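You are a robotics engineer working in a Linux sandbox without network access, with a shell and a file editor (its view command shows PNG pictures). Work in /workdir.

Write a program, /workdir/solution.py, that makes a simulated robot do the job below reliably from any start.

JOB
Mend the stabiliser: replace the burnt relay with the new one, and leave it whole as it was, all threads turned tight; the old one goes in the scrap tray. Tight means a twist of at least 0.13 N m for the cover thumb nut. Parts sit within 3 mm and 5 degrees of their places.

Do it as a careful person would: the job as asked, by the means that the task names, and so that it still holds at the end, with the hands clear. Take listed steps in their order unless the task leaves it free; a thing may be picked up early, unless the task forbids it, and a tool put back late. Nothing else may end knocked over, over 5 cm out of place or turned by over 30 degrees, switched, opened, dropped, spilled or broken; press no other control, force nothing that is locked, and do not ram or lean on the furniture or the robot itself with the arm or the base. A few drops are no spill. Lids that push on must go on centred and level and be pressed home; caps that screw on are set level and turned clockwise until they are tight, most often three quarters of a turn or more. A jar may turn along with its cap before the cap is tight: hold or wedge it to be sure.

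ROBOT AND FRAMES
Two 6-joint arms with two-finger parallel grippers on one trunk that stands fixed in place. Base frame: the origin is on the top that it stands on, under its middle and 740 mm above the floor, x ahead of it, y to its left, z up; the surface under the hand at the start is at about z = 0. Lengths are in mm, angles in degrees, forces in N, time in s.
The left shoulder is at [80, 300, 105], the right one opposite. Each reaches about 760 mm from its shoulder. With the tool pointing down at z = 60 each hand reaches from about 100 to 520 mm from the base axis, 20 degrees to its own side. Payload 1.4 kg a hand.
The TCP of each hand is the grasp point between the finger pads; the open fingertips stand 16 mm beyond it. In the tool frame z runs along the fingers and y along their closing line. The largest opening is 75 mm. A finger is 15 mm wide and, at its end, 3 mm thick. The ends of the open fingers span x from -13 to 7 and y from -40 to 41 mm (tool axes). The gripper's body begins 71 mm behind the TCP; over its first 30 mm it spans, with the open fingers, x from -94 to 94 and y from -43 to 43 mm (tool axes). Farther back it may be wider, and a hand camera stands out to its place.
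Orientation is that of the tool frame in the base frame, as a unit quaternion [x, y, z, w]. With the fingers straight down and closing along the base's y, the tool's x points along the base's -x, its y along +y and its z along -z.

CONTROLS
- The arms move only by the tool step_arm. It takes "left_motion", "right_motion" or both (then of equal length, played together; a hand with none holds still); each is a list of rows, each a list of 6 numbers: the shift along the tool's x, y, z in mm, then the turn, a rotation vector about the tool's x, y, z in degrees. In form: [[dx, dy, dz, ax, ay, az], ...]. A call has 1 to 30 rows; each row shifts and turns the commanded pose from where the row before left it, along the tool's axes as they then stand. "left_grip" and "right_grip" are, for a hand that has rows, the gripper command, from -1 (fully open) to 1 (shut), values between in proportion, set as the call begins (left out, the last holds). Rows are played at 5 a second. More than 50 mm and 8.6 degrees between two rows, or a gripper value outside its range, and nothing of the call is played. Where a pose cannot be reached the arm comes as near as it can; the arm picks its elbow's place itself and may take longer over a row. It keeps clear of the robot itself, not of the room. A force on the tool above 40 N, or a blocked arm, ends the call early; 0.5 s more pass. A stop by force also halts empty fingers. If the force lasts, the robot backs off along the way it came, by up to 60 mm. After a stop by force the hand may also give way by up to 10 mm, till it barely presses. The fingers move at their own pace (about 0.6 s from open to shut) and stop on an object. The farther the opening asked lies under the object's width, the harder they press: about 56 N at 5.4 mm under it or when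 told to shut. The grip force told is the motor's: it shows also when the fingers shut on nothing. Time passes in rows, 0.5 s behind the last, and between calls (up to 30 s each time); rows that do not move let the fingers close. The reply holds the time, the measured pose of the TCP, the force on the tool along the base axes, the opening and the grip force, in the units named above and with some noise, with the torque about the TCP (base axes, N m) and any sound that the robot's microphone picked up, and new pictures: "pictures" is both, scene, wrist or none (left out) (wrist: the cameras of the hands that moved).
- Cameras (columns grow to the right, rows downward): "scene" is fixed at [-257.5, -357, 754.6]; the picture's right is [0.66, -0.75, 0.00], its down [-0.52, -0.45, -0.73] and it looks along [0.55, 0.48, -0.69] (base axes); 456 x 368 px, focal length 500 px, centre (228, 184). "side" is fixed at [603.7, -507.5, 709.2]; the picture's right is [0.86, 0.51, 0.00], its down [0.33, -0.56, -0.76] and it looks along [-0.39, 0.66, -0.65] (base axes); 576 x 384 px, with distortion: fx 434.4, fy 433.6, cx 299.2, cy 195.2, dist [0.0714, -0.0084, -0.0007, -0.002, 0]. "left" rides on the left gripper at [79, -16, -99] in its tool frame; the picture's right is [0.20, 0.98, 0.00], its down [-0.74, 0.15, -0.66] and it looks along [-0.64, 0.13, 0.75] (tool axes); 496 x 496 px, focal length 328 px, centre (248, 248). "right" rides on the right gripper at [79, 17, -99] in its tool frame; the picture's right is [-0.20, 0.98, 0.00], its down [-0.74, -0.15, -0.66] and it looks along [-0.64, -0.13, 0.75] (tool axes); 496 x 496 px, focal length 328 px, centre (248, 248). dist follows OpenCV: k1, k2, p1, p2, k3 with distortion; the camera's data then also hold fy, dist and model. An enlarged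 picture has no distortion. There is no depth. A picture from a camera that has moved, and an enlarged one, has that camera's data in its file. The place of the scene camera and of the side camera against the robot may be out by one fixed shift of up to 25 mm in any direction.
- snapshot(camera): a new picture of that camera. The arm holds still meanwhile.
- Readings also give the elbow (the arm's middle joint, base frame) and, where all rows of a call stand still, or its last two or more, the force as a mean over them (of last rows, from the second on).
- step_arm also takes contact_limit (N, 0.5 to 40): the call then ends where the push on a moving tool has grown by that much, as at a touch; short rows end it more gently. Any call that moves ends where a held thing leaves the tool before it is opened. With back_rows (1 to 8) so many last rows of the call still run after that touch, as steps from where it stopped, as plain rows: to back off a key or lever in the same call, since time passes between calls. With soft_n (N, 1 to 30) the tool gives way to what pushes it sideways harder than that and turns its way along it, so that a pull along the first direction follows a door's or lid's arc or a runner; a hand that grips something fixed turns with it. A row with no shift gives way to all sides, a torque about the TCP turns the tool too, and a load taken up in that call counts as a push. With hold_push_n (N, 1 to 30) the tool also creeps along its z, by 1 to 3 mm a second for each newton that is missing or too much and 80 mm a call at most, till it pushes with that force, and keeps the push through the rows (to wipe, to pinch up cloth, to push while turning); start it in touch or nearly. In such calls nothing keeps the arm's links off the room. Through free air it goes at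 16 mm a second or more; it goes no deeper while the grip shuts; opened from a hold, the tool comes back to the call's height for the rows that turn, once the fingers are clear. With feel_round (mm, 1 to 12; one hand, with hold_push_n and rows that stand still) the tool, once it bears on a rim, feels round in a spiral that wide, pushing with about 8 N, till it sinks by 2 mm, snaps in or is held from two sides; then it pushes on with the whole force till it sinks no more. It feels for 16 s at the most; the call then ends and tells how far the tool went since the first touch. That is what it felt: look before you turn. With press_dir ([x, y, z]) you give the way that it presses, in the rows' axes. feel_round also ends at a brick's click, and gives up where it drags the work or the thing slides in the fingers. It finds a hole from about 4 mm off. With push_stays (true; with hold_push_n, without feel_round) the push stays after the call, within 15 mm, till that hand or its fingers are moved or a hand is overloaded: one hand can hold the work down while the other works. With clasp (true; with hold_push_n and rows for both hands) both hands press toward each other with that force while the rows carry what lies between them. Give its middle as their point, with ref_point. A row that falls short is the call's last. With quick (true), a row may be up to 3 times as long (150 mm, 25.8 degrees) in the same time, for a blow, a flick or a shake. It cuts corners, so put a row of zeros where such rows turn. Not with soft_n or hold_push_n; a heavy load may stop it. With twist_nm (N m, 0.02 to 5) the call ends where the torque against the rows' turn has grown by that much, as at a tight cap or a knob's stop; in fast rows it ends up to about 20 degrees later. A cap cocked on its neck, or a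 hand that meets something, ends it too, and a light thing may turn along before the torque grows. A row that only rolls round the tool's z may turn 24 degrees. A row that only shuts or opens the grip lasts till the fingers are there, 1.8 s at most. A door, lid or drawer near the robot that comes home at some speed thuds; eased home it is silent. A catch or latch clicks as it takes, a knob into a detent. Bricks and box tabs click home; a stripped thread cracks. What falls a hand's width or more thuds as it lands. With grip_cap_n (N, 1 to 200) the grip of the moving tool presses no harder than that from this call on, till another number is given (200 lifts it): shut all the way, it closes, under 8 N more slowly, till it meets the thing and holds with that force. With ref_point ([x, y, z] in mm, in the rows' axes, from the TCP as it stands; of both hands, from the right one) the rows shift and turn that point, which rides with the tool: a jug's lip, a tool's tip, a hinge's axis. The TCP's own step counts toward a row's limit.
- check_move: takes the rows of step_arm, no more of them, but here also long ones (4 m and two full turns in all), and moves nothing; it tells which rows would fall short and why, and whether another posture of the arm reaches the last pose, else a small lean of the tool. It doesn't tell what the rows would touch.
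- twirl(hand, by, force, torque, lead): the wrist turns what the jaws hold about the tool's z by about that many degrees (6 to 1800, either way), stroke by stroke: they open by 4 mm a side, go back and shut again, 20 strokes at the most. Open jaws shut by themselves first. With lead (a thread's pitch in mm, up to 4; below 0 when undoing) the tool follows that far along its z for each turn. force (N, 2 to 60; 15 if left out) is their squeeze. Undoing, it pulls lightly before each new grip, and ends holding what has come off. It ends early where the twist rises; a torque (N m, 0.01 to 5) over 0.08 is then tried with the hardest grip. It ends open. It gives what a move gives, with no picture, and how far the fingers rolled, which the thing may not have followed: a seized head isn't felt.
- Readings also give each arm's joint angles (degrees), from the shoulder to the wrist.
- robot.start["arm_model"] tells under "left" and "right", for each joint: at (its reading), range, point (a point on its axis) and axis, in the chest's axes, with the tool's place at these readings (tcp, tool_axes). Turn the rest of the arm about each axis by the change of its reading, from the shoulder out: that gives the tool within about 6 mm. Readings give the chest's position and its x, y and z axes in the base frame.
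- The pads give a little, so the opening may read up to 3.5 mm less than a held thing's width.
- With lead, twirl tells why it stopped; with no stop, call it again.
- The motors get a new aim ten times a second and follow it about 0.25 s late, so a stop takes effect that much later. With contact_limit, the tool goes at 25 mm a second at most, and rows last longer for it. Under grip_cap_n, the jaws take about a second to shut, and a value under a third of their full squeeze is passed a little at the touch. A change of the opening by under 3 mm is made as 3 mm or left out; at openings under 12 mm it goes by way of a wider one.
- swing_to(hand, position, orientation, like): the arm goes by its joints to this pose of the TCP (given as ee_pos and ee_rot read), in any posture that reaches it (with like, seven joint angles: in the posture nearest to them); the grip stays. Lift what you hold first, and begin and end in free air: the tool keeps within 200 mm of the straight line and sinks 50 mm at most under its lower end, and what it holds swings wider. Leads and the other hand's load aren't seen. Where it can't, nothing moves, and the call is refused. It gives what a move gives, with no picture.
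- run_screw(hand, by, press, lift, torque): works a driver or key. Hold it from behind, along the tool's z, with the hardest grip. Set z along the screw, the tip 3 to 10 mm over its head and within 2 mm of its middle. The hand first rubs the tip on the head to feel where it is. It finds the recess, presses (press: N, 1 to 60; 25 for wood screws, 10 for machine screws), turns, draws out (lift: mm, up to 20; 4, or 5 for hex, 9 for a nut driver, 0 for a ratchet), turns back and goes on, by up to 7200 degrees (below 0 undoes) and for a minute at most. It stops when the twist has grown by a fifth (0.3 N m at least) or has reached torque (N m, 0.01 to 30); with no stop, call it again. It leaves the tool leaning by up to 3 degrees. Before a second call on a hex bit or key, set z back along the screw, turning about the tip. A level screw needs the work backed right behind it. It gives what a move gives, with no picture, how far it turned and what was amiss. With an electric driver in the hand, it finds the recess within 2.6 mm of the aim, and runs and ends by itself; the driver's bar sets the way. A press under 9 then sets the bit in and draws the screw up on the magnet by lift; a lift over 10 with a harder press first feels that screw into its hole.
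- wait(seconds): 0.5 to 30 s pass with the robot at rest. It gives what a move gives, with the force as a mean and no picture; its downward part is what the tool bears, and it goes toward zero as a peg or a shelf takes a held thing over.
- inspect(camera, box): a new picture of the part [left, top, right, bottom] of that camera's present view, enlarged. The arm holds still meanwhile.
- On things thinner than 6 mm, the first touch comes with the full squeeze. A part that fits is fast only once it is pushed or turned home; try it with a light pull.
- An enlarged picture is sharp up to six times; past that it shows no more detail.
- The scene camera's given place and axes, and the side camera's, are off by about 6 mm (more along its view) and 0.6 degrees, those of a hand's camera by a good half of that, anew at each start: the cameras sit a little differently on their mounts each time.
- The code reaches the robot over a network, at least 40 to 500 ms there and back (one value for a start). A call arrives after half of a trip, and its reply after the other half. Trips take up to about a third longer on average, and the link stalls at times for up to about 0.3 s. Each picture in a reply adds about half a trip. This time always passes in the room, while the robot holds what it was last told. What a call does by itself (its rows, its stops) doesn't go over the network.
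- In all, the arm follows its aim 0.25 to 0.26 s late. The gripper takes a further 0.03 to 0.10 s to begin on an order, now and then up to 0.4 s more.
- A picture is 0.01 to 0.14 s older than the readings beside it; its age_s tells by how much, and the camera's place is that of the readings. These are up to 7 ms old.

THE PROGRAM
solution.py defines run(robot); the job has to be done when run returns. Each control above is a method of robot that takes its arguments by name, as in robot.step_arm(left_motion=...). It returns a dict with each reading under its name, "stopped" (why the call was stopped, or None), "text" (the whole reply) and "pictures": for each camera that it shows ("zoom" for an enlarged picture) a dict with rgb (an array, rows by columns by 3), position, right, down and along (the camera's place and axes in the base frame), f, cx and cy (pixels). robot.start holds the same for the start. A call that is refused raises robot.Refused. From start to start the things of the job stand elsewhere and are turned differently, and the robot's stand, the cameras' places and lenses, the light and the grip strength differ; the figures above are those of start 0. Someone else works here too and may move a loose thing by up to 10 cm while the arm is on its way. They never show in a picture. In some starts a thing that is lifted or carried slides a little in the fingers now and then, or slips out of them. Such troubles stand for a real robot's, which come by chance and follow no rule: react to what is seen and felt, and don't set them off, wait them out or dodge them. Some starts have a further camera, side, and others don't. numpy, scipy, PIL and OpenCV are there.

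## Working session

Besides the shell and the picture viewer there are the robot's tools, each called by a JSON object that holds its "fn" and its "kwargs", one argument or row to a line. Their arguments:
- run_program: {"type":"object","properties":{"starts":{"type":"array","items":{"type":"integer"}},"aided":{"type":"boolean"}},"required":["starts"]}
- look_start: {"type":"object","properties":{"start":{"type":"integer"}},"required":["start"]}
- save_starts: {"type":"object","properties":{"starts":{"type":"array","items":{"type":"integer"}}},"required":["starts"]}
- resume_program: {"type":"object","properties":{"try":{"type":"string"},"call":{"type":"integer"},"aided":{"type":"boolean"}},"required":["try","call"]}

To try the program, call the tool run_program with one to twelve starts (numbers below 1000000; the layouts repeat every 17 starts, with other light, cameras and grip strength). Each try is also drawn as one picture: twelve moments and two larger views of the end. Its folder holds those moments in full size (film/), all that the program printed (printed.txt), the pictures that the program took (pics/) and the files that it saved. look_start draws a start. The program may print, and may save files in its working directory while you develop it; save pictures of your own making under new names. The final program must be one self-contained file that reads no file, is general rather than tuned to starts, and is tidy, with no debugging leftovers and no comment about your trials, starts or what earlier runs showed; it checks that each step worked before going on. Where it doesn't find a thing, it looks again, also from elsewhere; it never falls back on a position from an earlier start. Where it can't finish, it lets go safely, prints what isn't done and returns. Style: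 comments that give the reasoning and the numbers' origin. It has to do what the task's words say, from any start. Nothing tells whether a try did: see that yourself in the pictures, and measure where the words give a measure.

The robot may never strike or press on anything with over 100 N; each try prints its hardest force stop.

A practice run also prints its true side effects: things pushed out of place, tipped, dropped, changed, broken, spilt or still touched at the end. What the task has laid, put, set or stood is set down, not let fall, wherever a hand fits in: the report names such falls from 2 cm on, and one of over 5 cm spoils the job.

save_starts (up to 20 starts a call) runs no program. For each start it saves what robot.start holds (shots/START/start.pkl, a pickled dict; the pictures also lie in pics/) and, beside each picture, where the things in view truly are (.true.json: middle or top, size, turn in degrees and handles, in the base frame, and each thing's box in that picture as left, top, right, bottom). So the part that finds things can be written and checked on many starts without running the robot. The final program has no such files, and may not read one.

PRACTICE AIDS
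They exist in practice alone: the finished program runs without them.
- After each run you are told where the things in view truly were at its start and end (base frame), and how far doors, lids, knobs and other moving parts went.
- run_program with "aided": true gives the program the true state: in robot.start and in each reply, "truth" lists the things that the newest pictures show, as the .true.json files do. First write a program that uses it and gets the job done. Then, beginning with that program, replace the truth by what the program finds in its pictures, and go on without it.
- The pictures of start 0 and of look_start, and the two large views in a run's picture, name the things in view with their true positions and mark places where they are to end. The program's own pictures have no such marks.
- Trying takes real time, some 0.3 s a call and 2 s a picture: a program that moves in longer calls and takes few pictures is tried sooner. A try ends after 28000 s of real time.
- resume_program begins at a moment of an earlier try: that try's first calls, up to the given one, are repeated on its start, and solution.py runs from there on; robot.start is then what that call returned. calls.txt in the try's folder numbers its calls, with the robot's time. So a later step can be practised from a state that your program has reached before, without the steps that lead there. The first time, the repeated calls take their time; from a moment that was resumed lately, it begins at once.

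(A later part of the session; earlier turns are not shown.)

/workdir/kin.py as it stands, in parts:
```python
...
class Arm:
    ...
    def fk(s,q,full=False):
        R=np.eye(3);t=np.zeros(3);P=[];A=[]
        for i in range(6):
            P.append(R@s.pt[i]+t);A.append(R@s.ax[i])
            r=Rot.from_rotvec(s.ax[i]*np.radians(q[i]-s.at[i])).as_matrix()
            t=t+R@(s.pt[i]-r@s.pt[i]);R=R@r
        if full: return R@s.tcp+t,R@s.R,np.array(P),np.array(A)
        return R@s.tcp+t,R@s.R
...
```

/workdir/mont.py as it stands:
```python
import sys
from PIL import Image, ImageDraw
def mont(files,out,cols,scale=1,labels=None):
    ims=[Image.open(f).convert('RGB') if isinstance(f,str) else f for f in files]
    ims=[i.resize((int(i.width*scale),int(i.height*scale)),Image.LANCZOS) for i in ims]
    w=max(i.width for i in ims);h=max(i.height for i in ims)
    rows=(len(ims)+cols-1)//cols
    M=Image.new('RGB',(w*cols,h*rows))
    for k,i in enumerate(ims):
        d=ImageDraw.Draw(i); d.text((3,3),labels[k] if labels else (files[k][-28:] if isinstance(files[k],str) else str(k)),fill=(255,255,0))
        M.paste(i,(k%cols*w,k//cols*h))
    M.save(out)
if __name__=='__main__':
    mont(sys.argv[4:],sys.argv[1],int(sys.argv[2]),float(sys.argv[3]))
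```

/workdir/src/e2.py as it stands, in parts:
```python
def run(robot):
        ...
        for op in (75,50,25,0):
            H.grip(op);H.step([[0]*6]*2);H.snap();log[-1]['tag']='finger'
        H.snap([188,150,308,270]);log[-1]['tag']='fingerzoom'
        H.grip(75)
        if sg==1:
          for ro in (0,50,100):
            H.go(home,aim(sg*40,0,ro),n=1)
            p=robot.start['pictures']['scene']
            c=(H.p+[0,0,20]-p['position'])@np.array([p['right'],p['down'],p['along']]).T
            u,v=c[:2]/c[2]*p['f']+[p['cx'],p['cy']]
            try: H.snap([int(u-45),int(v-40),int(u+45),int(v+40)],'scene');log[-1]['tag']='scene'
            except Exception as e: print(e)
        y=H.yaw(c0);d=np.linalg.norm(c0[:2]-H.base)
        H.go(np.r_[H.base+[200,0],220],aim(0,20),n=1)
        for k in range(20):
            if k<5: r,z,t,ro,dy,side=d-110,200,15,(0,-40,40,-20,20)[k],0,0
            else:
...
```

View /workdir/v/a.png

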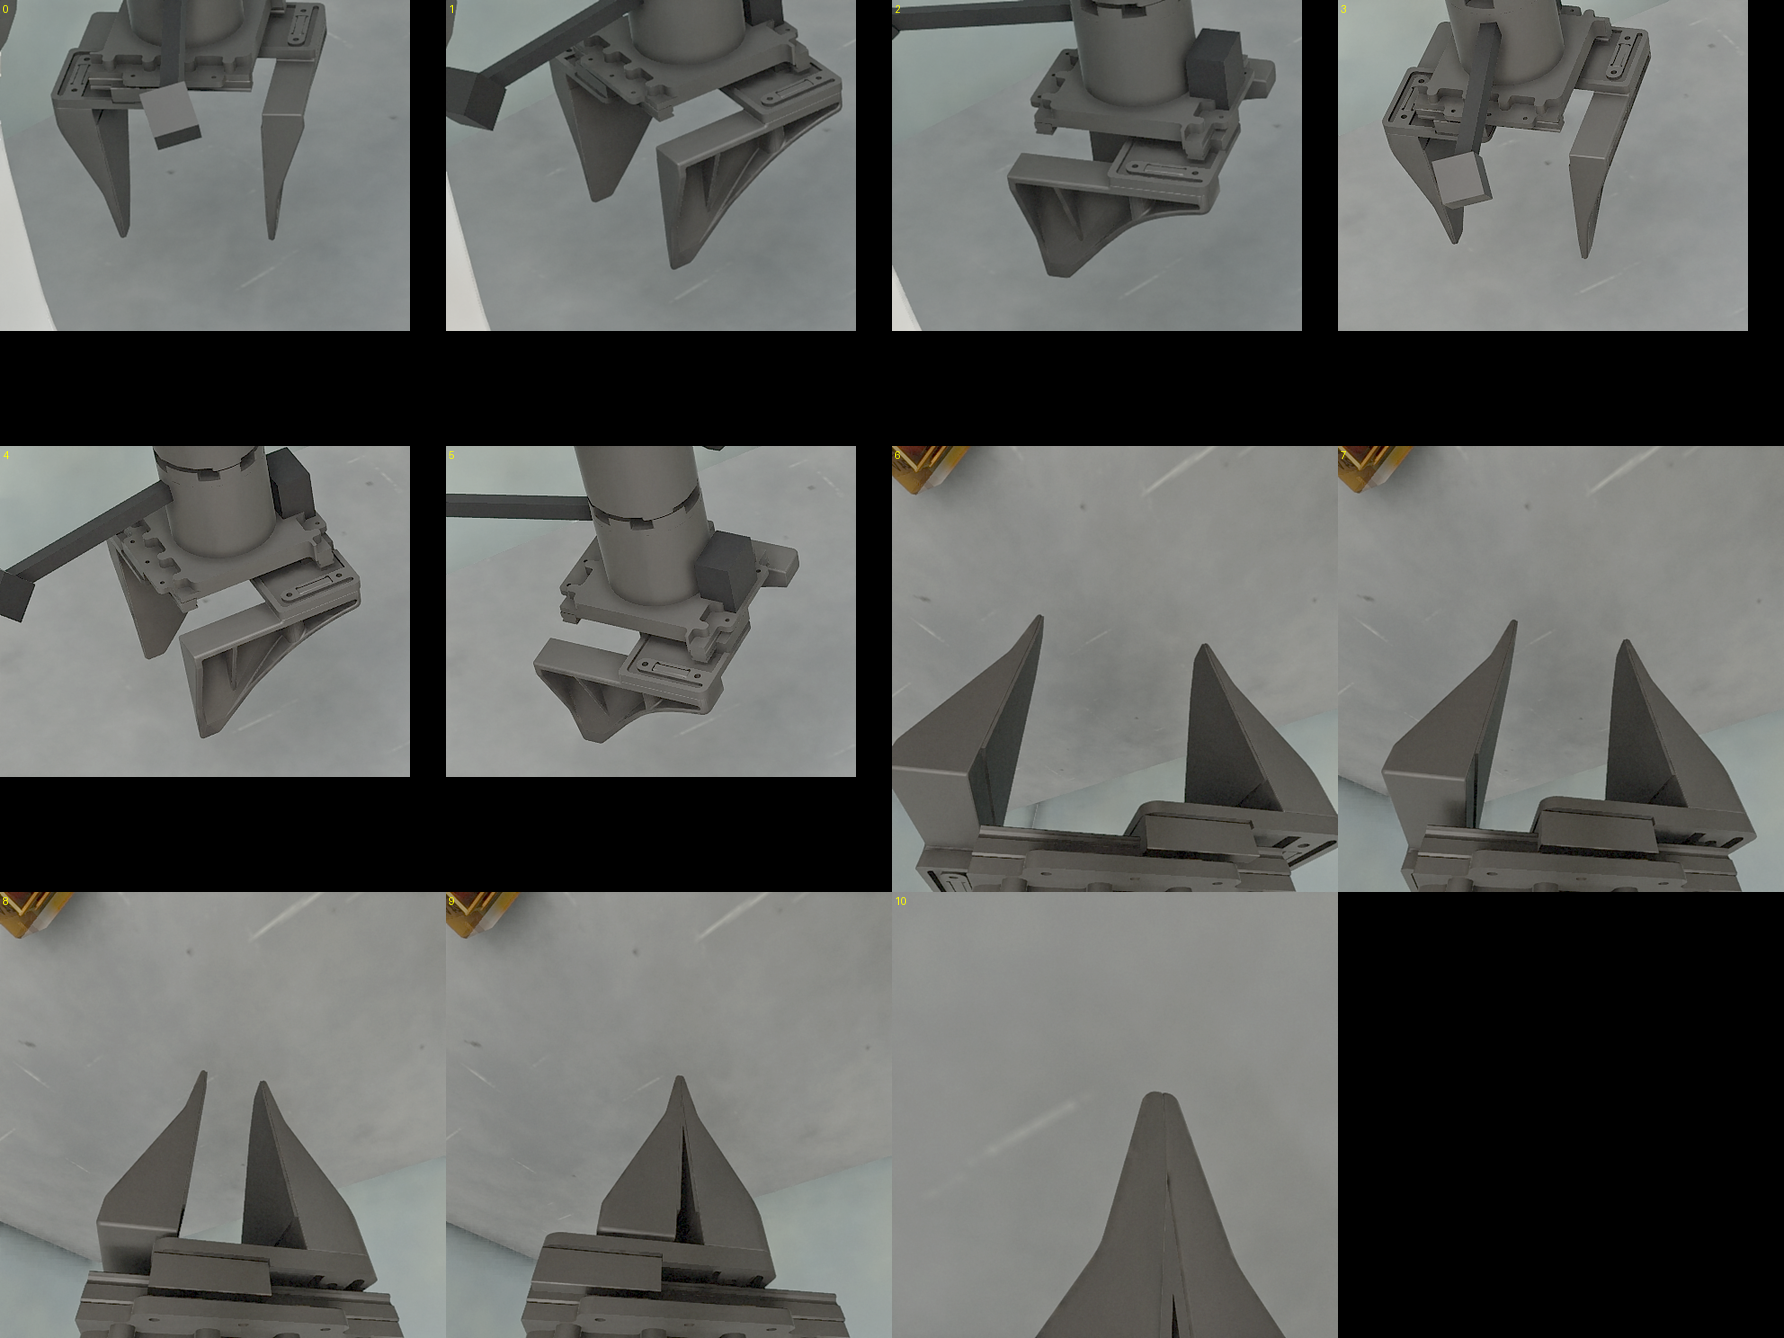

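```bash
cd /workdir; cat > src/a_geom.py <<'E'
import cv2
import numpy as np
from scipy import ndimage
from scipy.optimize import least_squares
from scipy.spatial.transform import Rotation

# ---------------------------------------------------------------- geometry
# Poses are 4 x 4 matrices, lengths are in mm and angles in degrees.

EX, EY, EZ = np.eye(3)


def unit(v):
    v = np.asarray(v, float)
    return v / (np.linalg.norm(v, axis=-1, keepdims=True) + 1e-12)


def turn(vector):
    return Rotation.from_rotvec(np.radians(vector)).as_matrix()


def rotvec(R):
    return np.degrees(Rotation.from_matrix(R[:3, :3]).as_rotvec())


def pose(p=(0, 0, 0), R=np.eye(3)):
    T = np.eye(4)
    T[:3, :3], T[:3, 3] = R[:3, :3], p
    return T


def shift(x=0.0, y=0.0, z=0.0):
    return pose((x, y, z))


def spin(x=0.0, y=0.0, z=0.0):
    return pose(R=turn((x, y, z)))


def screw(d):
    """The pose with shift d[:3] and rotation vector d[3:]."""
    return pose(d[:3], turn(d[3:]))


def unscrew(T):
    return np.r_[T[:3, 3], rotvec(T)]


def inv(T):
    return pose(-T[:3, :3].T @ T[:3, 3], T[:3, :3].T)


def carry(T, X):
    return np.asarray(X, float) @ T[:3, :3].T + T[:3, 3]


def heading(v):
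    return np.degrees(np.arctan2(v[1], v[0]))


def bearing(angle):
    return np.array([np.cos(np.radians(angle)), np.sin(np.radians(angle)), 0.0])


def wrap(angle, period=360.0):
    return (angle + period / 2) % period - period / 2


def between(a, b):
    return np.degrees(np.arccos(np.clip(unit(a) @ unit(b), -1, 1)))

E
cat > src/b_vision.py <<'E'

# ------------------------------------------------------- pictures and edges

class View:
    """A picture with its pinhole camera; T takes camera axes to the base frame."""

    def __init__(self, picture):
        self.rgb = cv2.GaussianBlur(picture["rgb"].astype(np.float32), (0, 0), 0.6)
        self.h, self.w = self.rgb.shape[:2]
        self.f = picture["f"]
        # The given centre counts from the picture's corner, numpy from the first pixel's middle.
        self.c = np.array([picture["cx"], picture["cy"]]) - 0.5
        if picture.get("dist") is not None:
            K = np.array([[self.f, 0, self.c[0]], [0, picture.get("fy", self.f), self.c[1]], [0, 0, 1]])
            square = K.copy()
            square[1, 1] = self.f
            self.rgb = cv2.undistort(self.rgb, K, np.array(picture["dist"], float), None, square)
        axes = np.array([picture["right"], picture["down"], picture["along"]], float).T
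        self.T = pose(picture["position"], Rotation.from_matrix(axes).as_matrix())
        self.hidden = np.zeros((self.h, self.w), np.uint8)

    def pixel(self, Xc):
        return Xc[..., :2] / np.maximum(Xc[..., 2:], 1e-3) * self.f + self.c

    def project(self, X):
        return self.pixel(carry(inv(self.T), X))

    def ray(self, uv):
        d = (np.asarray(uv, float) - self.c) / self.f
        return np.concatenate([d, np.ones(d.shape[:-1] + (1,))], -1) @ self.T[:3, :3].T

    def on_level(self, uv, z):
        d = self.ray(uv)
        return self.T[:3, 3] + d * ((z - self.T[2, 3]) / np.minimum(d[..., 2:], -1e-6))

    def shows(self, uv, margin=2):
        u, v = uv[..., 0], uv[..., 1]
        ok = (u > margin) & (v > margin) & (u < self.w - 1 - margin) & (v < self.h - 1 - margin)
        return ok & (self.hidden[np.clip(v, 0, self.h - 1).astype(int), np.clip(u, 0, self.w - 1).astype(int)] == 0)

    def colour(self, uv):
        uv = np.asarray(uv, np.float32)
        flat = uv.reshape(-1, uv.shape[-2], 2) if uv.ndim > 2 else uv.reshape(-1, 1, 2)
        out = cv2.remap(self.rgb, flat[..., 0], flat[..., 1], cv2.INTER_LINEAR, borderMode=cv2.BORDER_REPLICATE)
        return out.reshape(uv.shape[:-1] + (3,))


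# What an edge's inner side has more of than its outer side, as weights on the logarithms of red,
# green and blue. Ratios of colours don't change with the light's strength or the camera's cast.
ANY = (0.0, 0.0, 0.0)
BLUE = (-0.9, 0.0, 0.9)
YELLOW = (0.7, 0.2, -0.9)
RED = (1.2, -1.2, 0.0)
DARK = (-0.4, -0.4, -0.4)
LIGHT = (0.4, 0.4, 0.4)


def edge(points, tangents, inward, cue=ANY, weight=1.0):
    """Edge samples as rows: place, direction, a way to the inner side, colour cue, weight."""
    n = len(points)
    columns = [points, unit(tangents), inward, cue]
    return np.c_[tuple(np.broadcast_to(c, (n, 3)) for c in columns) + (np.full(n, weight),)]


def line(a, b, inward=EZ, cue=ANY, weight=1.0, step=4.0):
    a, b = np.asarray(a, float), np.asarray(b, float)
    n = max(2, int(np.linalg.norm(b - a) / step))
    return edge(a + np.outer((np.arange(n) + 0.5) / n, b - a), b - a, inward, cue, weight)


def ring(centre, radius, cue=ANY, weight=1.0, n=24, towards=None):
    """A level circle, or its half that lies towards the given direction."""
    a = np.arange(n) * 2 * np.pi / n
    out = np.c_[np.cos(a), np.sin(a), np.zeros(n)]
    if towards is not None:
        out = out[out @ unit([towards[0], towards[1], 0]) > 0.15]
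    return edge(centre + radius * out, np.cross(EZ, out), -out, cue, weight)


def rod(eye, centre, radius, low, high, cue=ANY, weight=1.0, step=3.0):
    """The two outlines of an upright cylinder."""
    gap = np.r_[eye[:2] - centre[:2], 0]
    angle = np.degrees(np.arccos(min(1.0, radius / max(np.linalg.norm(gap), 1e-6))))
    sides = [bearing(heading(gap) + s * angle) for s in (-1, 1)]
    foot = np.r_[centre[:2], 0]
    return np.vstack([line(foot + radius * s + low * EZ, foot + radius * s + high * EZ, -s, cue, weight, step)
                      for s in sides])


def block(eye, low, high, cue=ANY, weight=1.0, crease=0.5, step=4.0, skip=()):
    """The edges of a box that show from eye: outlines with the cue, creases with none.
    skip names faces, as (axis, 0 or 1), whose edges are left out."""
    corner = np.array([low, high], float)
    faces = [(a, s) for a in range(3) for s in (0, 1)]
    seen = {(a, s): (eye[a] - corner[s, a]) * (2 * s - 1) > 0 for a, s in faces}
    rows = [np.zeros((0, 13))]
    for f in faces:
        for g in faces:
            if f[0] < g[0] and (seen[f] or seen[g]) and f not in skip and g not in skip:
                ends = corner.copy()
                ends[:, f[0]], ends[:, g[0]] = corner[f[1], f[0]], corner[g[1], g[0]]
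                inward = np.eye(3)[f[0]] * (1 - 2 * f[1]) + np.eye(3)[g[0]] * (1 - 2 * g[1])
                if seen[f] != seen[g]:
                    rows.append(line(*ends, inward, cue, weight, step))
                elif crease:
                    rows.append(line(*ends, inward, ANY, weight * crease, step))
    return np.vstack(rows)


def unhidden(edges, eye, *boxes):
    """Drops the samples whose line of sight crosses one of the boxes (low, high)."""
    for low, high in boxes:
        d = eye - edges[:, :3]
        d = np.where(abs(d) < 1e-9, 1e-9, d)
        a, b = (np.add(low, 0.2) - edges[:, :3]) / d, (np.add(high, -0.2) - edges[:, :3]) / d
        enter, leave = np.minimum(a, b).max(1), np.maximum(a, b).min(1)
        edges = edges[(enter > leave) | (leave < 0) | (enter > 1)]
    return edges


def edge_profiles(view, T, edges, reach):
    """For an object at T in camera axes: how much each sample's surroundings look like its edge,
    up to reach pixels to either side, and how the sample moves with a screw of the object."""
    X = carry(T, edges[:, :3])
    uv = view.pixel(X)
    along = view.pixel(X + 0.01 * edges[:, 3:6] @ T[:3, :3].T) - uv
    keep = (X[:, 2] > 20) & view.shows(uv) & (np.linalg.norm(along, axis=1) * X[:, 2] > 0.002 * view.f)
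    edges, X, uv, along = edges[keep], X[keep], uv[keep], unit(along[keep])
    if not len(edges):
        return None
    normal = along[:, ::-1] * [1, -1]
    inward = view.pixel(X + 0.01 * edges[:, 6:9] @ T[:3, :3].T) - uv
    normal *= np.where((normal * inward).sum(1) < 0, -1, 1)[:, None]
    at = uv[:, None] + np.arange(-reach - 1, reach + 2)[None, :, None] * normal[:, None]
    strip = sum(view.colour(at + k * along[:, None]) for k in (-1.5, 0, 1.5)) / 3
    slope = (strip[:, 2:] - strip[:, :-2]) / 2
    # Adding 12 grey levels keeps the grain of dark parts from counting as contrast.
    contrast = slope / (ndimage.uniform_filter1d(strip, 7, axis=1)[:, 1:-1] + 12)
    cue = edges[:, None, 9:12]
    score = np.where(cue.any(2), (contrast * cue).sum(2), np.sqrt((contrast ** 2).mean(2)))
    score = np.maximum(score, 0) * view.shows(at[:, 1:-1], 1)
    g = np.c_[normal, -(normal * X[:, :2]).sum(1) / X[:, 2]] * (view.f / X[:, 2:]) @ T[:3, :3]
    J = np.c_[g, np.cross(edges[:, :3], g) * np.pi / 180]
    return score, np.linalg.norm(slope, axis=2), J, edges[:, 12], uv, normal


def edge_offsets(score, steep, gate):
    """The best edge near each sample: its offset in pixels and how far it can be trusted."""
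    n, width = score.shape
    rows, offsets = np.arange(n), np.arange(width) - width // 2
    strength = score / (score + 0.05)
    peak = np.zeros_like(score, bool)
    peak[:, 2:-2] = (score[:, 2:-2] >= score[:, 1:-3]) & (score[:, 2:-2] > score[:, 3:-1])
    merit = peak * strength * np.exp(-0.5 * (offsets / gate) ** 2)
    k = np.clip(merit.argmax(1), 2, width - 3)
    trust = np.where((merit.max(1) > 0) & (score[rows, k] > 0.012), strength[rows, k], 0.0)
    # The place comes from the plain slope, which doesn't lean to the darker side as contrast does.
    k = k - 1 + np.stack([steep[rows, k + i] for i in (-1, 0, 1)], 1).argmax(1)
    a, b, c = (steep[rows, k + i] for i in (-1, 0, 1))
    return offsets[k] + np.clip(0.5 * (a - c) / np.minimum(a - 2 * b + c, -1e-6), -0.7, 0.7), trust


class Fit:
    """An object's pose T with the share of its edges that were found there (quality), their
    number, and the covariance of a screw applied in the object's own axes."""

    def __init__(self, T, quality=0.0, count=0, cov=None):
        self.T, self.quality, self.count, self.cov = T, quality, count, cov


def fit_edges(views, shape, T, spread, search=True):
    """Moves the pose T until the edges shape(eye) lie on edges in the views.
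    spread holds the pose's uncertainty: six standard deviations, or their covariance."""
    spread = np.asarray(spread, float)
    cov = np.diag(spread ** 2) if spread.ndim == 1 else spread
    root = np.linalg.cholesky(cov + 1e-8 * np.eye(6))
    start = T

    def gather(reach):
        parts = []
        for view in views:
            local = inv(view.T) @ T
            parts.append(edge_profiles(view, local, shape(inv(local)[:3, 3]), reach))
        parts = [p for p in parts if p is not None]
        return [np.concatenate(c) for c in zip(*parts)] if parts else None

    found = gather(6)
    if found is None:
        return Fit(T)
    if search:
        # The offsets are nearly linear in the screw, so thousands of poses can be scored by
        # looking up profiles taken once. The profiles get sharper as the swarm contracts.
        rng = np.random.default_rng(0)
        reach = int(np.clip(3 * np.median(np.linalg.norm(found[2] @ root, axis=1)) + 6, 8, 110))
        score, _, J, weight = gather(reach)[:4]
        strength, A, rows = score / (score + 0.05), J @ root, np.arange(len(J))[:, None]
        swarm = rng.normal(size=(3000, 6)) * 1.2
        for blur in np.geomspace(max(reach / 9, 1.5), 1.0, 9):
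            ramp = np.exp(-0.5 * (np.arange(-int(3 * blur), int(3 * blur) + 1) / blur) ** 2)
            near = np.exp(ndimage.grey_dilation(np.log(strength + 1e-3), structure=np.log(ramp)[None]))
            near[:, [0, -1]] = 0.15
            index = np.clip(np.rint(A @ swarm.T) + reach, 0, 2 * reach).astype(int)
            merit = weight @ near[rows, index] / weight.sum() - 0.003 * (swarm ** 2).sum(1)
            elite = swarm[np.argsort(-merit)[:40]]
            jitter = np.linalg.cholesky(np.linalg.inv(A.T @ A / len(A) / (0.55 * blur) ** 2 + 4 * np.eye(6)))
            swarm = np.vstack([elite, np.repeat(elite, 30, 0) + rng.normal(size=(1200, 6)) @ jitter.T])
        T = T @ screw(root @ elite[0])
    for gate in (4.0, 3.0, 2.0, 1.5, 1.5):
        found = gather(10)
        if found is None:
            return Fit(T)
        score, steep, J, weight = found[:4]
        offset, trust = edge_offsets(score, steep, gate)
        prior, step = np.linalg.inv(root @ root.T), np.zeros(6)
        for _ in range(5):
            # Neighbouring samples err alike, so each counts as if it were good to 1 pixel only.
            w = weight * trust / (1 + ((offset - J @ step) / (0.4 * gate)) ** 2) ** 2
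            H = J.T @ (w[:, None] * J) + prior
            step = np.linalg.solve(H, J.T @ (w * offset) - prior @ unscrew(inv(start) @ T))
        T = T @ screw(step)
    good = (trust > 0) & (abs(offset - J @ step) < 1.2)
    return Fit(T, weight[good].sum() / weight.sum(), int(good.sum()), np.linalg.inv(H))

E
cat > dev.py <<'E'
import glob,pickle,sys
from PIL import Image
from mont import mont
exec(''.join(open(f).read() for f in sorted(glob.glob('/workdir/src/[a-y]_*.py'))))
np.set_printoptions(precision=2,suppress=True,linewidth=170)
def show(view,items,sc=1,gamma=.7):
    im=(255*(np.clip(view.rgb,0,255)/255.)**gamma).astype(np.uint8)
    im[(view.hidden>0)&(cv2.erode(view.hidden,np.ones((3,3)))==0)]=(255,0,255)
    if sc!=1: im=cv2.resize(im,None,fx=sc,fy=sc,interpolation=cv2.INTER_CUBIC)
    for shape,T in items:
        loc=inv(view.T)@T
        f=edge_profiles(view,loc,shape(inv(loc)[:3,3]),8)
        if f is None: continue
        off,tr=edge_offsets(f[0],f[1],1.5)
        for uv,o,t in zip(f[4],off,tr):
            col=(0,255,0) if t>0 and abs(o)<1.2 else (255,0,0)
            cv2.circle(im,tuple(int(x) for x in ((uv+.5)*sc-.5)*16),14,col,-1,cv2.LINE_AA,4)
    return Image.fromarray(im)
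def load(r): return pickle.load(open(glob.glob(f'/workdir/runs/{r}*/log.pkl')[0],'rb'))
E
cat > t1.py <<'E'
from dev import *
def closed(eye,D=(61,93,122,46,64,96,36,72,135,11)):
    a,b,top,low,A,B,nx,ny,nz,nr=D
    cov=([-a,-b,low],[a,b,top])
    E=[block(eye,*cov,BLUE,1,.4,step=5)]
    for s in(-1,1):
        c=np.array([s*nx,-s*ny,nz]);E.append(ring(c,nr,YELLOW,1.))
    return np.vstack(E)
if __name__=='__main__':
  import time
  ims=[]
  for r in ('005_start0',):
    log=[l for l in load(r) if l['tag']=='view']
    for l in log[::4]+log[-2:]:
        v=View(l['pic']);c=[t for t in l['truth'] if t['name']=='voltage stabiliser'][0]['centre']
        T0=shift(c[0],c[1],0)
        # covariance: rotation about camera, 2.5 deg, shift 5 mm
        o=carry(inv(T0),v.T[:3,3]);A=np.eye(6);A[:3,3:]=np.cross(o,np.eye(3)).T*np.pi/180
        cov=A@np.diag([6,6,6,2.5,2.5,2.5])**2@A.T
        t=time.time();f=fit_edges([v],closed,T0,cov)
        Tc=T0@inv(f.T)@v.T
        print(l['side'],round(f.quality,2),f.count,unscrew(inv(v.T)@Tc),np.sqrt(np.diag(f.cov)),round(time.time()-t,2))
        ims.append(show(v,[(closed,f.T)]))
  mont(ims,'v/a.png',4,.9)
E
python3 t1.py
```

```text
left 0.85 232 [ 1.9   2.92 -3.76  1.25  2.06  0.33] [0.32 0.36 0.26 0.13 0.17 0.09] 0.05
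left 0.9 251 [ 1.31  3.13 -4.24  1.77  1.73  0.03] [0.28 0.33 0.24 0.11 0.15 0.09] 0.05
left 0.88 243 [ 0.81  2.92 -3.25  1.14  2.06  0.14] [0.28 0.32 0.25 0.12 0.15 0.08] 0.05
left 0.88 242 [ 1.65  2.8  -4.29  1.43  2.03  0.07] [0.28 0.3  0.23 0.1  0.15 0.09] 0.05
left 0.86 241 [ 1.73  2.92 -4.1   2.02  1.71  0.14] [0.29 0.28 0.25 0.11 0.15 0.09] 0.04
right 0.73 202 [-12.84   1.56   4.93   2.46   2.11  -3.48] [0.33 0.29 0.26 0.12 0.19 0.11] 0.05
right 0.86 239 [-11.15   2.67   6.66   2.1    1.85  -4.09] [0.25 0.26 0.21 0.12 0.14 0.1 ] 0.04
right 0.92 185 [-13.07  -3.83   4.27   2.58   3.27  -3.53] [0.2  0.31 0.15 0.1  0.12 0.09] 0.04
right 0.9 200 [-13.32  -0.73   7.62   2.33   2.2   -4.83] [0.33 0.3  0.22 0.13 0.13 0.14] 0.04
right 0.83 115 [-11.82   2.7    8.44   2.28   1.86  -4.53] [0.28 0.36 0.21 0.17 0.14 0.16] 0.03
right 0.95 260 [-11.7    1.12   3.79   2.52   2.43  -3.36] [0.27 0.26 0.21 0.11 0.16 0.09] 0.05
right 0.88 124 [-13.8    1.98   3.62   2.63   1.8   -3.3 ] [0.31 0.6  0.36 0.34 0.15 0.16] 0.03
```

View /workdir/v/a.png

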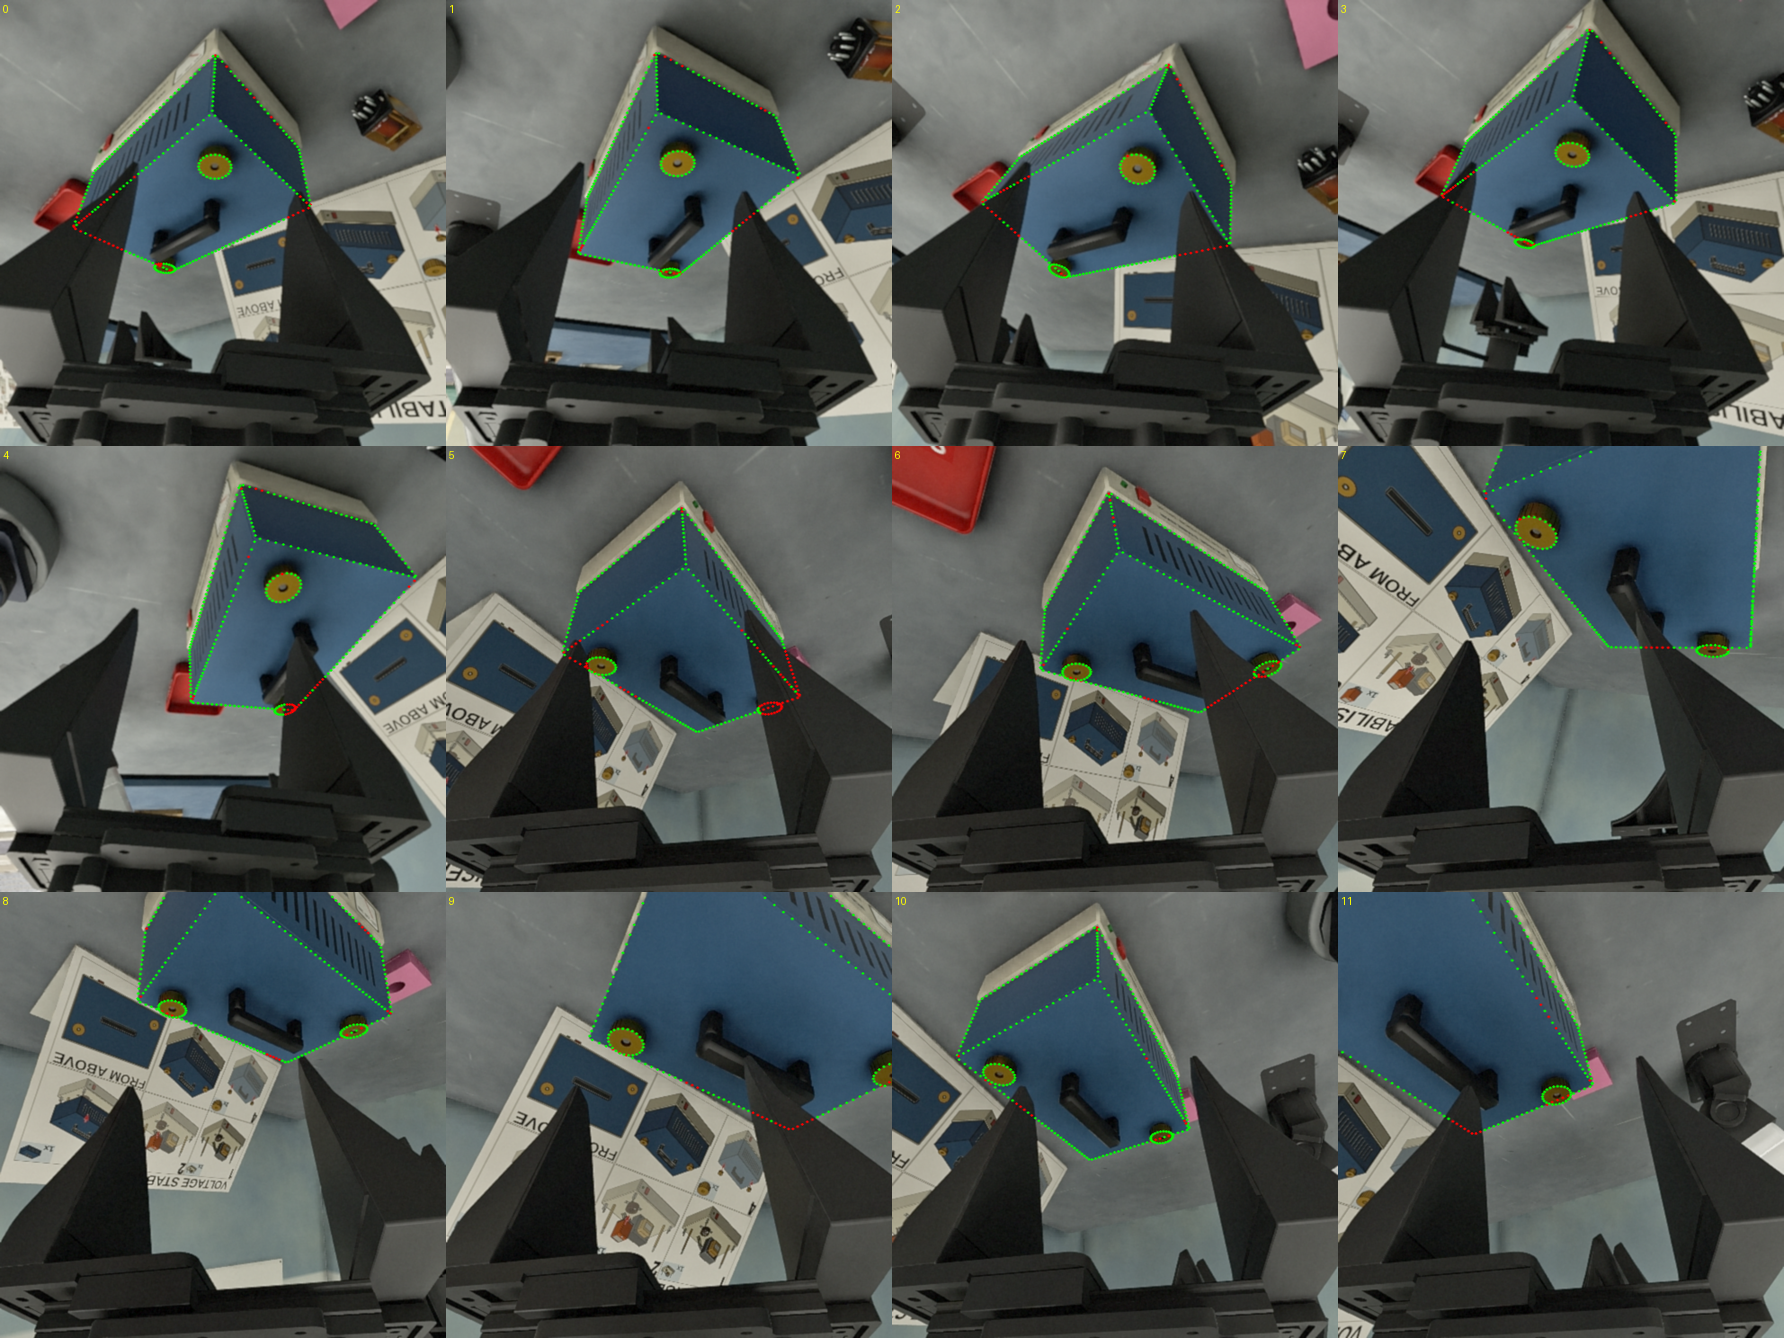

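```bash
cd /workdir; cat > t2.py <<'E'
from t1 import *
from kin import Arm
out={}
for r in ('005_start0','005_start3','005_start7','005_start9'):
  for side in('left','right'):
    log=[l for l in load(r) if l['tag']=='view' and l['side']==side]
    D=[]
    for l in log:
        v=View(l['pic']);c=[t for t in l['truth'] if t['name']=='voltage stabiliser'][0]['centre']
        T0=shift(c[0],c[1],0)
        o=carry(inv(T0),v.T[:3,3]);A=np.eye(6);A[:3,3:]=np.cross(o,np.eye(3)).T*np.pi/180
        cov=A@np.diag([8,8,8,2.5,2.5,2.5])**2@A.T
        f=fit_edges([v],closed,T0,cov)
        if f.quality>.6: D.append(dict(q=np.array(l['q'])[[0,1,3,4,5,6]],Tr=v.T,f=f,T0=T0,tool=pose(l['p'],l['R'])))
    out[r,side]=D
pickle.dump(out,open('t2.pkl','wb'))
E
python3 t2.py; cat > t3.py <<'E'
from dev import *
from kin import Arm
out=pickle.load(open('t2.pkl','rb'))
st=pickle.load(open('shots/0/start.pkl','rb'))
for (r,side),D in out.items():
    a=Arm(st,side)
    M0=pose(np.mean([(inv(d['tool'])@d['Tr'])[:3,3] for d in D],0),Rotation.from_matrix([(inv(d['tool'])@d['Tr'])[:3,:3] for d in D]).mean().as_matrix())
    prev=None
    for d in D:
        p,R,P,A=a.fk(d['q'],True);d['P'],d['A']=P,A
        # gravity torque: masses
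        com=[(P[1]+P[2])/2,(P[2]+P[3])/2,P[4],p-R[:,2]*100];m=[1.3,1.0,.8,.8];first=[1,2,3,5]
        d['tau']=np.array([sum(mm*A[i]@np.cross(c-P[i],[0,0,-9.81])/1000 for c,mm,fi in zip(com,m,first) if fi>=i) for i in range(6)])
        d['dir']=np.zeros(6) if prev is None else np.tanh((d['q']-prev)/1.);prev=d['q']
    def model(x,d,mode):
        dq=x[:6]+(x[12:18]*d['tau'] if mode>0 else 0)+(x[21:27]*d['dir'] if mode>1 else 0)
        T=np.eye(4)
        for i in range(6): T=T@shift(*d['P'][i])@spin(*(d['A'][i]*dq[i]))@shift(*-d['P'][i])
        return T@d['Tr']@inv(M0)@screw(x[6:12])@M0
    for mode in (0,1,2):
        def res(x,raw=False):
            o=[];rr=[]
            for d in D:
                To=d['T0']@screw(np.r_[x[18:20],0,0,0,x[20]])
                pred=d['Tr']@inv(model(x,d,mode))@To
                e=unscrew(inv(d['f'].T)@pred)
                o.append(np.linalg.solve(np.linalg.cholesky(d['f'].cov),e))
                Tc=To@inv(d['f'].T)@d['Tr']
                rr.append(unscrew(inv(model(x,d,mode)@inv(M0))@Tc@inv(M0)))
            if raw:return np.array(rr)
            return np.r_[np.concatenate(o),x[:6]/2,x[6:9]/4,x[9:12]/.5,x[12:18]/1,x[18:21]/[.3,.3,.1],x[21:27]/.5]
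        s=least_squares(res,np.zeros(27),loss='soft_l1')
        print(r,side,len(D),mode,'rms',np.sqrt((res(s.x,True)**2).mean(0)),'cost',round(s.cost))
    print('    off',s.x[:6],'mount',s.x[6:12],'\n    sag',s.x[12:18],'bl',s.x[21:27])
E
python3 t3.py
```

```text
005_start0 left 20 0 rms [0.68 0.5  0.72 0.15 0.27 0.25] cost 236
005_start0 left 20 1 rms [0.65 0.44 0.47 0.15 0.25 0.2 ] cost 208
005_start0 left 20 2 rms [0.54 0.42 0.41 0.16 0.25 0.18] cost 137
    off [ 0.06  0.03 -0.6   0.64  0.99  1.15] mount [ 0.89  0.99 -5.15 -0.21  0.24 -0.07] 
    sag [-0.    0.06  0.19  0.22  0.32  0.36] bl [-0.14 -0.06 -0.05 -0.01 -0.04 -0.03]
005_start0 right 20 0 rms [0.53 1.03 0.5  0.39 0.22 0.19] cost 295
005_start0 right 20 1 rms [0.41 0.99 0.38 0.36 0.16 0.15] cost 283
005_start0 right 20 2 rms [0.39 0.5  0.29 0.2  0.15 0.12] cost 156
    off [-0.49  0.41  0.89  1.51 -0.29 -4.03] mount [-3.96  3.65  2.53  0.25  0.09 -0.33] 
    sag [-0.   -0.04 -0.03  0.23  0.2  -1.36] bl [-0.2  -0.02  0.01  0.01 -0.13 -0.06]
005_start3 left 20 0 rms [1.09 0.52 1.04 0.24 0.43 0.31] cost 352
005_start3 left 20 1 rms [0.89 0.51 0.79 0.22 0.41 0.23] cost 316
005_start3 left 20 2 rms [0.82 0.54 0.76 0.22 0.39 0.26] cost 247
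    off [ 0.44  0.52  0.31  1.23  1.55 -2.43] mount [-6.29 -2.32  7.55 -0.74  0.2   0.01] 
    sag [ 0.    0.02  0.05  0.54  0.38 -0.07] bl [-0.14 -0.08 -0.07  0.01 -0.01 -0.03]
005_start3 right 20 0 rms [0.27 0.78 0.45 0.24 0.11 0.15] cost 273
005_start3 right 20 1 rms [0.3  0.83 0.31 0.24 0.14 0.15] cost 234
005_start3 right 20 2 rms [0.25 0.52 0.26 0.15 0.1  0.1 ] cost 145
    off [ 1.44 -0.13  0.56 -2.31  1.84 -1.14] mount [-1.15  0.02 -4.18 -0.04 -0.1  -0.09] 
    sag [-0.    0.05 -0.08  0.03  0.57 -0.22] bl [-0.14 -0.01  0.   -0.02 -0.02 -0.01]
005_start7 left 20 0 rms [0.81 0.72 1.06 0.26 0.29 0.28] cost 292
005_start7 left 20 1 rms [0.8  0.67 0.82 0.24 0.31 0.22] cost 261
005_start7 left 20 2 rms [0.62 0.58 0.82 0.25 0.28 0.22] cost 195
    off [ 0.92 -0.75  0.84 -1.95  0.52  0.95] mount [-0.68  2.41 -3.23 -0.69  0.21 -0.14] 
    sag [-0.    0.08 -0.03  0.27  0.99  0.49] bl [-0.1  -0.01 -0.03 -0.05  0.01 -0.08]
005_start7 right 20 0 rms [0.59 1.01 0.41 0.33 0.23 0.21] cost 305
005_start7 right 20 1 rms [0.42 0.92 0.35 0.28 0.18 0.19] cost 286
005_start7 right 20 2 rms [0.58 0.62 0.38 0.21 0.24 0.15] cost 155
    off [-0.33  0.91  0.55  2.01  0.37 -1.1 ] mount [ 2.3   3.2  -1.03  0.44  0.36 -0.06] 
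    sag [-0.   -0.06 -0.02  0.28  0.14 -1.5 ] bl [-0.23 -0.02 -0.02  0.02 -0.13 -0.04]
005_start9 left 20 0 rms [0.92 0.53 0.93 0.21 0.31 0.26] cost 289
005_start9 left 20 1 rms [0.87 0.61 0.72 0.23 0.31 0.2 ] cost 249
005_start9 left 20 2 rms [0.76 0.61 0.66 0.24 0.29 0.2 ] cost 209
    off [ 0.23 -1.47  0.05 -2.08 -0.31  3.7 ] mount [ 0.29 -6.04 -1.2  -0.56  0.23  0.04] 
    sag [-0.    0.13  0.21  0.08  1.26  0.36] bl [-0.09 -0.03 -0.08 -0.06  0.02 -0.09]
005_start9 right 20 0 rms [0.83 0.99 0.69 0.35 0.34 0.23] cost 322
005_start9 right 20 1 rms [0.6  0.98 0.45 0.34 0.22 0.2 ] cost 301
005_start9 right 20 2 rms [0.58 0.48 0.43 0.17 0.23 0.16] cost 144
    off [-1.04  0.88  1.03  1.35  0.73  2.52] mount [ 5.7  -1.13 -1.17  0.65  0.28  0.12] 
    sag [ 0.   -0.04 -0.13  0.34  0.75 -2.25] bl [-0.2  -0.    0.    0.   -0.06 -0.04]
```

```bash
cd /workdir; cat >> dev.py <<'E'
def keepmask(view,T,edges):
    X = carry(T, edges[:, :3]);uv = view.pixel(X)
    along = view.pixel(X + 0.01 * edges[:, 3:6] @ T[:3, :3].T) - uv
    return (X[:, 2] > 20) & view.shows(uv) & (np.linalg.norm(along, axis=1) * X[:, 2] > 0.002 * view.f)
def refine(groups,D,sig,gates=(3,3,2,2,1.5,1.5,1.2,1.2),verbose=True):
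    """groups: dicts(views=[(view,shape(eye,D))],T,cov,[T0]); D: dict of params; sig: dict of prior sigmas"""
    names=list(sig);D=dict(D);D0=dict(D);n=len(names)
    for g in groups: g.setdefault('T0',g['T'].copy())
    for gate in gates:
        S=np.diag([1/sig[k]**2 for k in names]);b=S@np.array([D0[k]-D[k] for k in names]);back=[];rs=[]
        for g in groups:
            Js,Ks,os,ws=[],[],[],[]
            for v,shape in g['views']:
                loc=inv(v.T)@g['T'];eye=inv(loc)[:3,3];E=shape(eye,D)
                f=edge_profiles(v,loc,E,int(max(10,3*gate)))
                if f is None: continue
                keep=keepmask(v,loc,E);off,tr=edge_offsets(f[0],f[1],gate);K=np.zeros((len(off),n))
                for i,k in enumerate(names):
                    for h in(.01,-.01):
                        E2=shape(eye,{**D,k:D[k]+h})
                        if E2.shape==E.shape:
                            d=((v.pixel(carry(loc,E2[keep,:3]))-f[4])*f[5]).sum(1)/h
                            if abs(d).max()<200:K[:,i]=d;break
                Js.append(f[2]);Ks.append(K);os.append(off);ws.append(f[3]*tr/(1+(off/(.5*gate))**2)**2)
            if not Js: back.append(None);continue
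            J,K,o,w=map(np.concatenate,(Js,Ks,os,ws));rs.append((w@o**2,w.sum()))
            P=np.linalg.inv(g['cov']);H=J.T@(w[:,None]*J)+P;C=J.T@(w[:,None]*K);r=J.T@(w*o)-P@unscrew(inv(g['T0'])@g['T'])
            Hi=np.linalg.inv(H);S+=K.T@(w[:,None]*K)-C.T@Hi@C;b+=K.T@(w*o)-C.T@Hi@r;back.append((Hi,C,r))
        d=np.linalg.solve(S,b)
        for k,x in zip(names,d):D[k]+=x
        for g,bk in zip(groups,back):
            if bk:g['T']=g['T']@screw(bk[0]@(bk[2]-bk[1]@d));g['post']=bk[0]
    rs=np.array(rs).sum(0);sd=np.sqrt(np.diag(np.linalg.inv(S)))
    if verbose:print('rms',round(np.sqrt(rs[0]/rs[1]),3),' '.join(f'{k}={D[k]:.2f}({s:.2f})' for k,s in zip(names,sd)))
    return D
E
cat > t4.py <<'E'
from dev import *
def closed(eye,D):
    cov=([-D['a'],-D['b'],D['low']],[D['a'],D['b'],D['top']])
    E=[block(eye,*cov,BLUE,1,.4,step=5)]
    for s in(-1,1):
        c=np.array([s*D['nx'],-s*D['ny'],D['nz']]);E.append(ring(c,D['nr'],YELLOW,1.))
    base=([-D['A0'],-D['B'],D['bz']],[D['A1'],D['B'],D['low']])
    E.append(unhidden(block(eye,*base,LIGHT,1,0,step=5,skip=[(2,1)]),eye,cov))
    h=([-D['hx'],-D['hy'],D['h0']],[D['hx'],D['hy'],D['h1']])
    E=[unhidden(np.vstack(E),eye,h)]
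    E.append(block(eye,*h,tuple(-np.array(BLUE)),1,0,step=5))
    return np.vstack(E)
D=dict(a=61,b=93,top=122,low=46,nx=36,ny=72,nz=135,nr=11,A0=61,A1=61,B=93,bz=6,hx=6,hy=42,h0=140,h1=152)
G=[]
for r in ('005_start0','005_start3','005_start7','005_start9'):
    for l in [l for l in load(r) if l['tag']=='view'][::2]:
        v=View(l['pic']);c=[t for t in l['truth'] if t['name']=='voltage stabiliser'][0]['centre']
        T0=shift(c[0],c[1],0)
        o=carry(inv(T0),v.T[:3,3]);A=np.eye(6);A[:3,3:]=np.cross(o,np.eye(3)).T*np.pi/180
        cov=A@np.diag([8,8,8,2.5,2.5,2.5])**2@A.T
        f=fit_edges([v],lambda e:closed(e,D),T0,cov)
        if f.quality>.5:G.append(dict(views=[(v,closed)],T=f.T,cov=cov))
sig={k:2. for k in D};sig.update(nx=.02,ny=.02,top=.001)
D=refine(G,D,sig,gates=(5,4,3,2,1.5,1.2))
mont([show(g['views'][0][0],[(lambda e:closed(e,D),g['T'])],2).crop((200,0,900,700)) for g in (G[0],G[12])],'v/a.png',2)
E
python3 t4.py
```

```text
rms 0.206 a=60.84(0.03) b=92.96(0.04) top=122.00(0.00) low=45.50(0.10) nx=36.00(0.02) ny=72.00(0.02) nz=134.84(0.04) nr=11.19(0.02) A0=62.11(0.09) A1=62.47(0.19) B=95.94(0.08) bz=7.19(0.27) hx=5.43(0.07) hy=38.91(0.09) h0=141.07(0.11) h1=151.01(0.08)
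```

View /workdir/v/a.png

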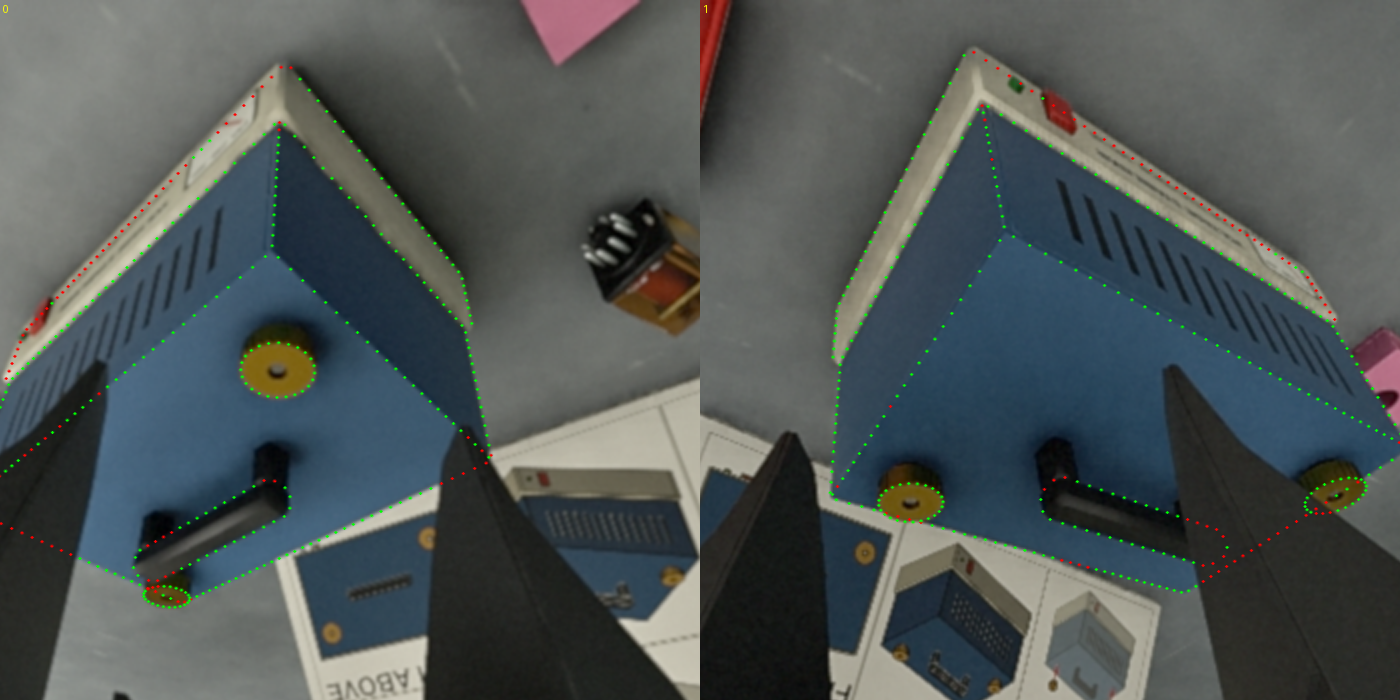

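```bash
cd /workdir; cat > t5.py <<'E'
from dev import *
from kin import Arm
from t1 import closed
st=pickle.load(open('shots/0/start.pkl','rb'))
# nominal mounts, mean over starts
M={}
for side in('left','right'):
    Ts=[]
    for r in ('005_start0','005_start3','005_start7','005_start9'):
        for l in load(r):
            if l['side']==side and l['cam']==side: Ts.append(inv(pose(l['p'],l['R']))@View(l['pic']).T)
    M[side]=pose(np.median([t[:3,3] for t in Ts],0),Rotation.from_matrix([t[:3,:3] for t in Ts]).mean().as_matrix())
    print(side,M[side][:3].round(4).tolist(),np.std([t[:3,3] for t in Ts],0))
pickle.dump(M,open('M.pkl','wb'))
# initial guess by back-projection on y planes
l=[l for l in load('005_start9') if l['tag']=='finger'][0];v=View(l['pic']);v.T=screw(np.array([.29,-6.04,-1.2,-.56,.23,.04]))@M['left']
def ony(uv,y):
    d=v.ray(uv);return v.T[:3,3]+d*(y-v.T[1,3])/d[1]
for uv,y in(((166,189),-37.5),((116,420),-39),((129,238),-44),((0,332),-65),((348,221),38),((336,243),37.5),((324,399),39),((376,277),44),((467,369),65)):print(uv,ony(uv,y))
E
python3 t5.py
```

```text
left [[0.2026, -0.7385, -0.643, 79.203], [0.9793, 0.153, 0.1328, -16.2059], [0.0003, -0.6566, 0.7542, -98.4654]] [0.38 0.44 0.2 ]
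right [[-0.2033, -0.7386, -0.6428, 78.7953], [0.9791, -0.1532, -0.1337, 16.4072], [0.0002, -0.6565, 0.7543, -99.4323]] [0.41 0.36 0.23]
(166, 189) [ 17.25 -37.5   -2.88]
(116, 420) [-20.98 -39.   -62.39]
(129, 238) [ 12.98 -44.   -25.42]
(0, 332) [  5.78 -65.   -55.48]
(348, 221) [ 4.98 38.   15.31]
(336, 243) [-7.79 37.5  15.19]
(324, 399) [-54.4   39.   -35.46]
(376, 277) [  0.49  44.   -13.06]
(467, 369) [ -1.87  65.   -47.22]
```

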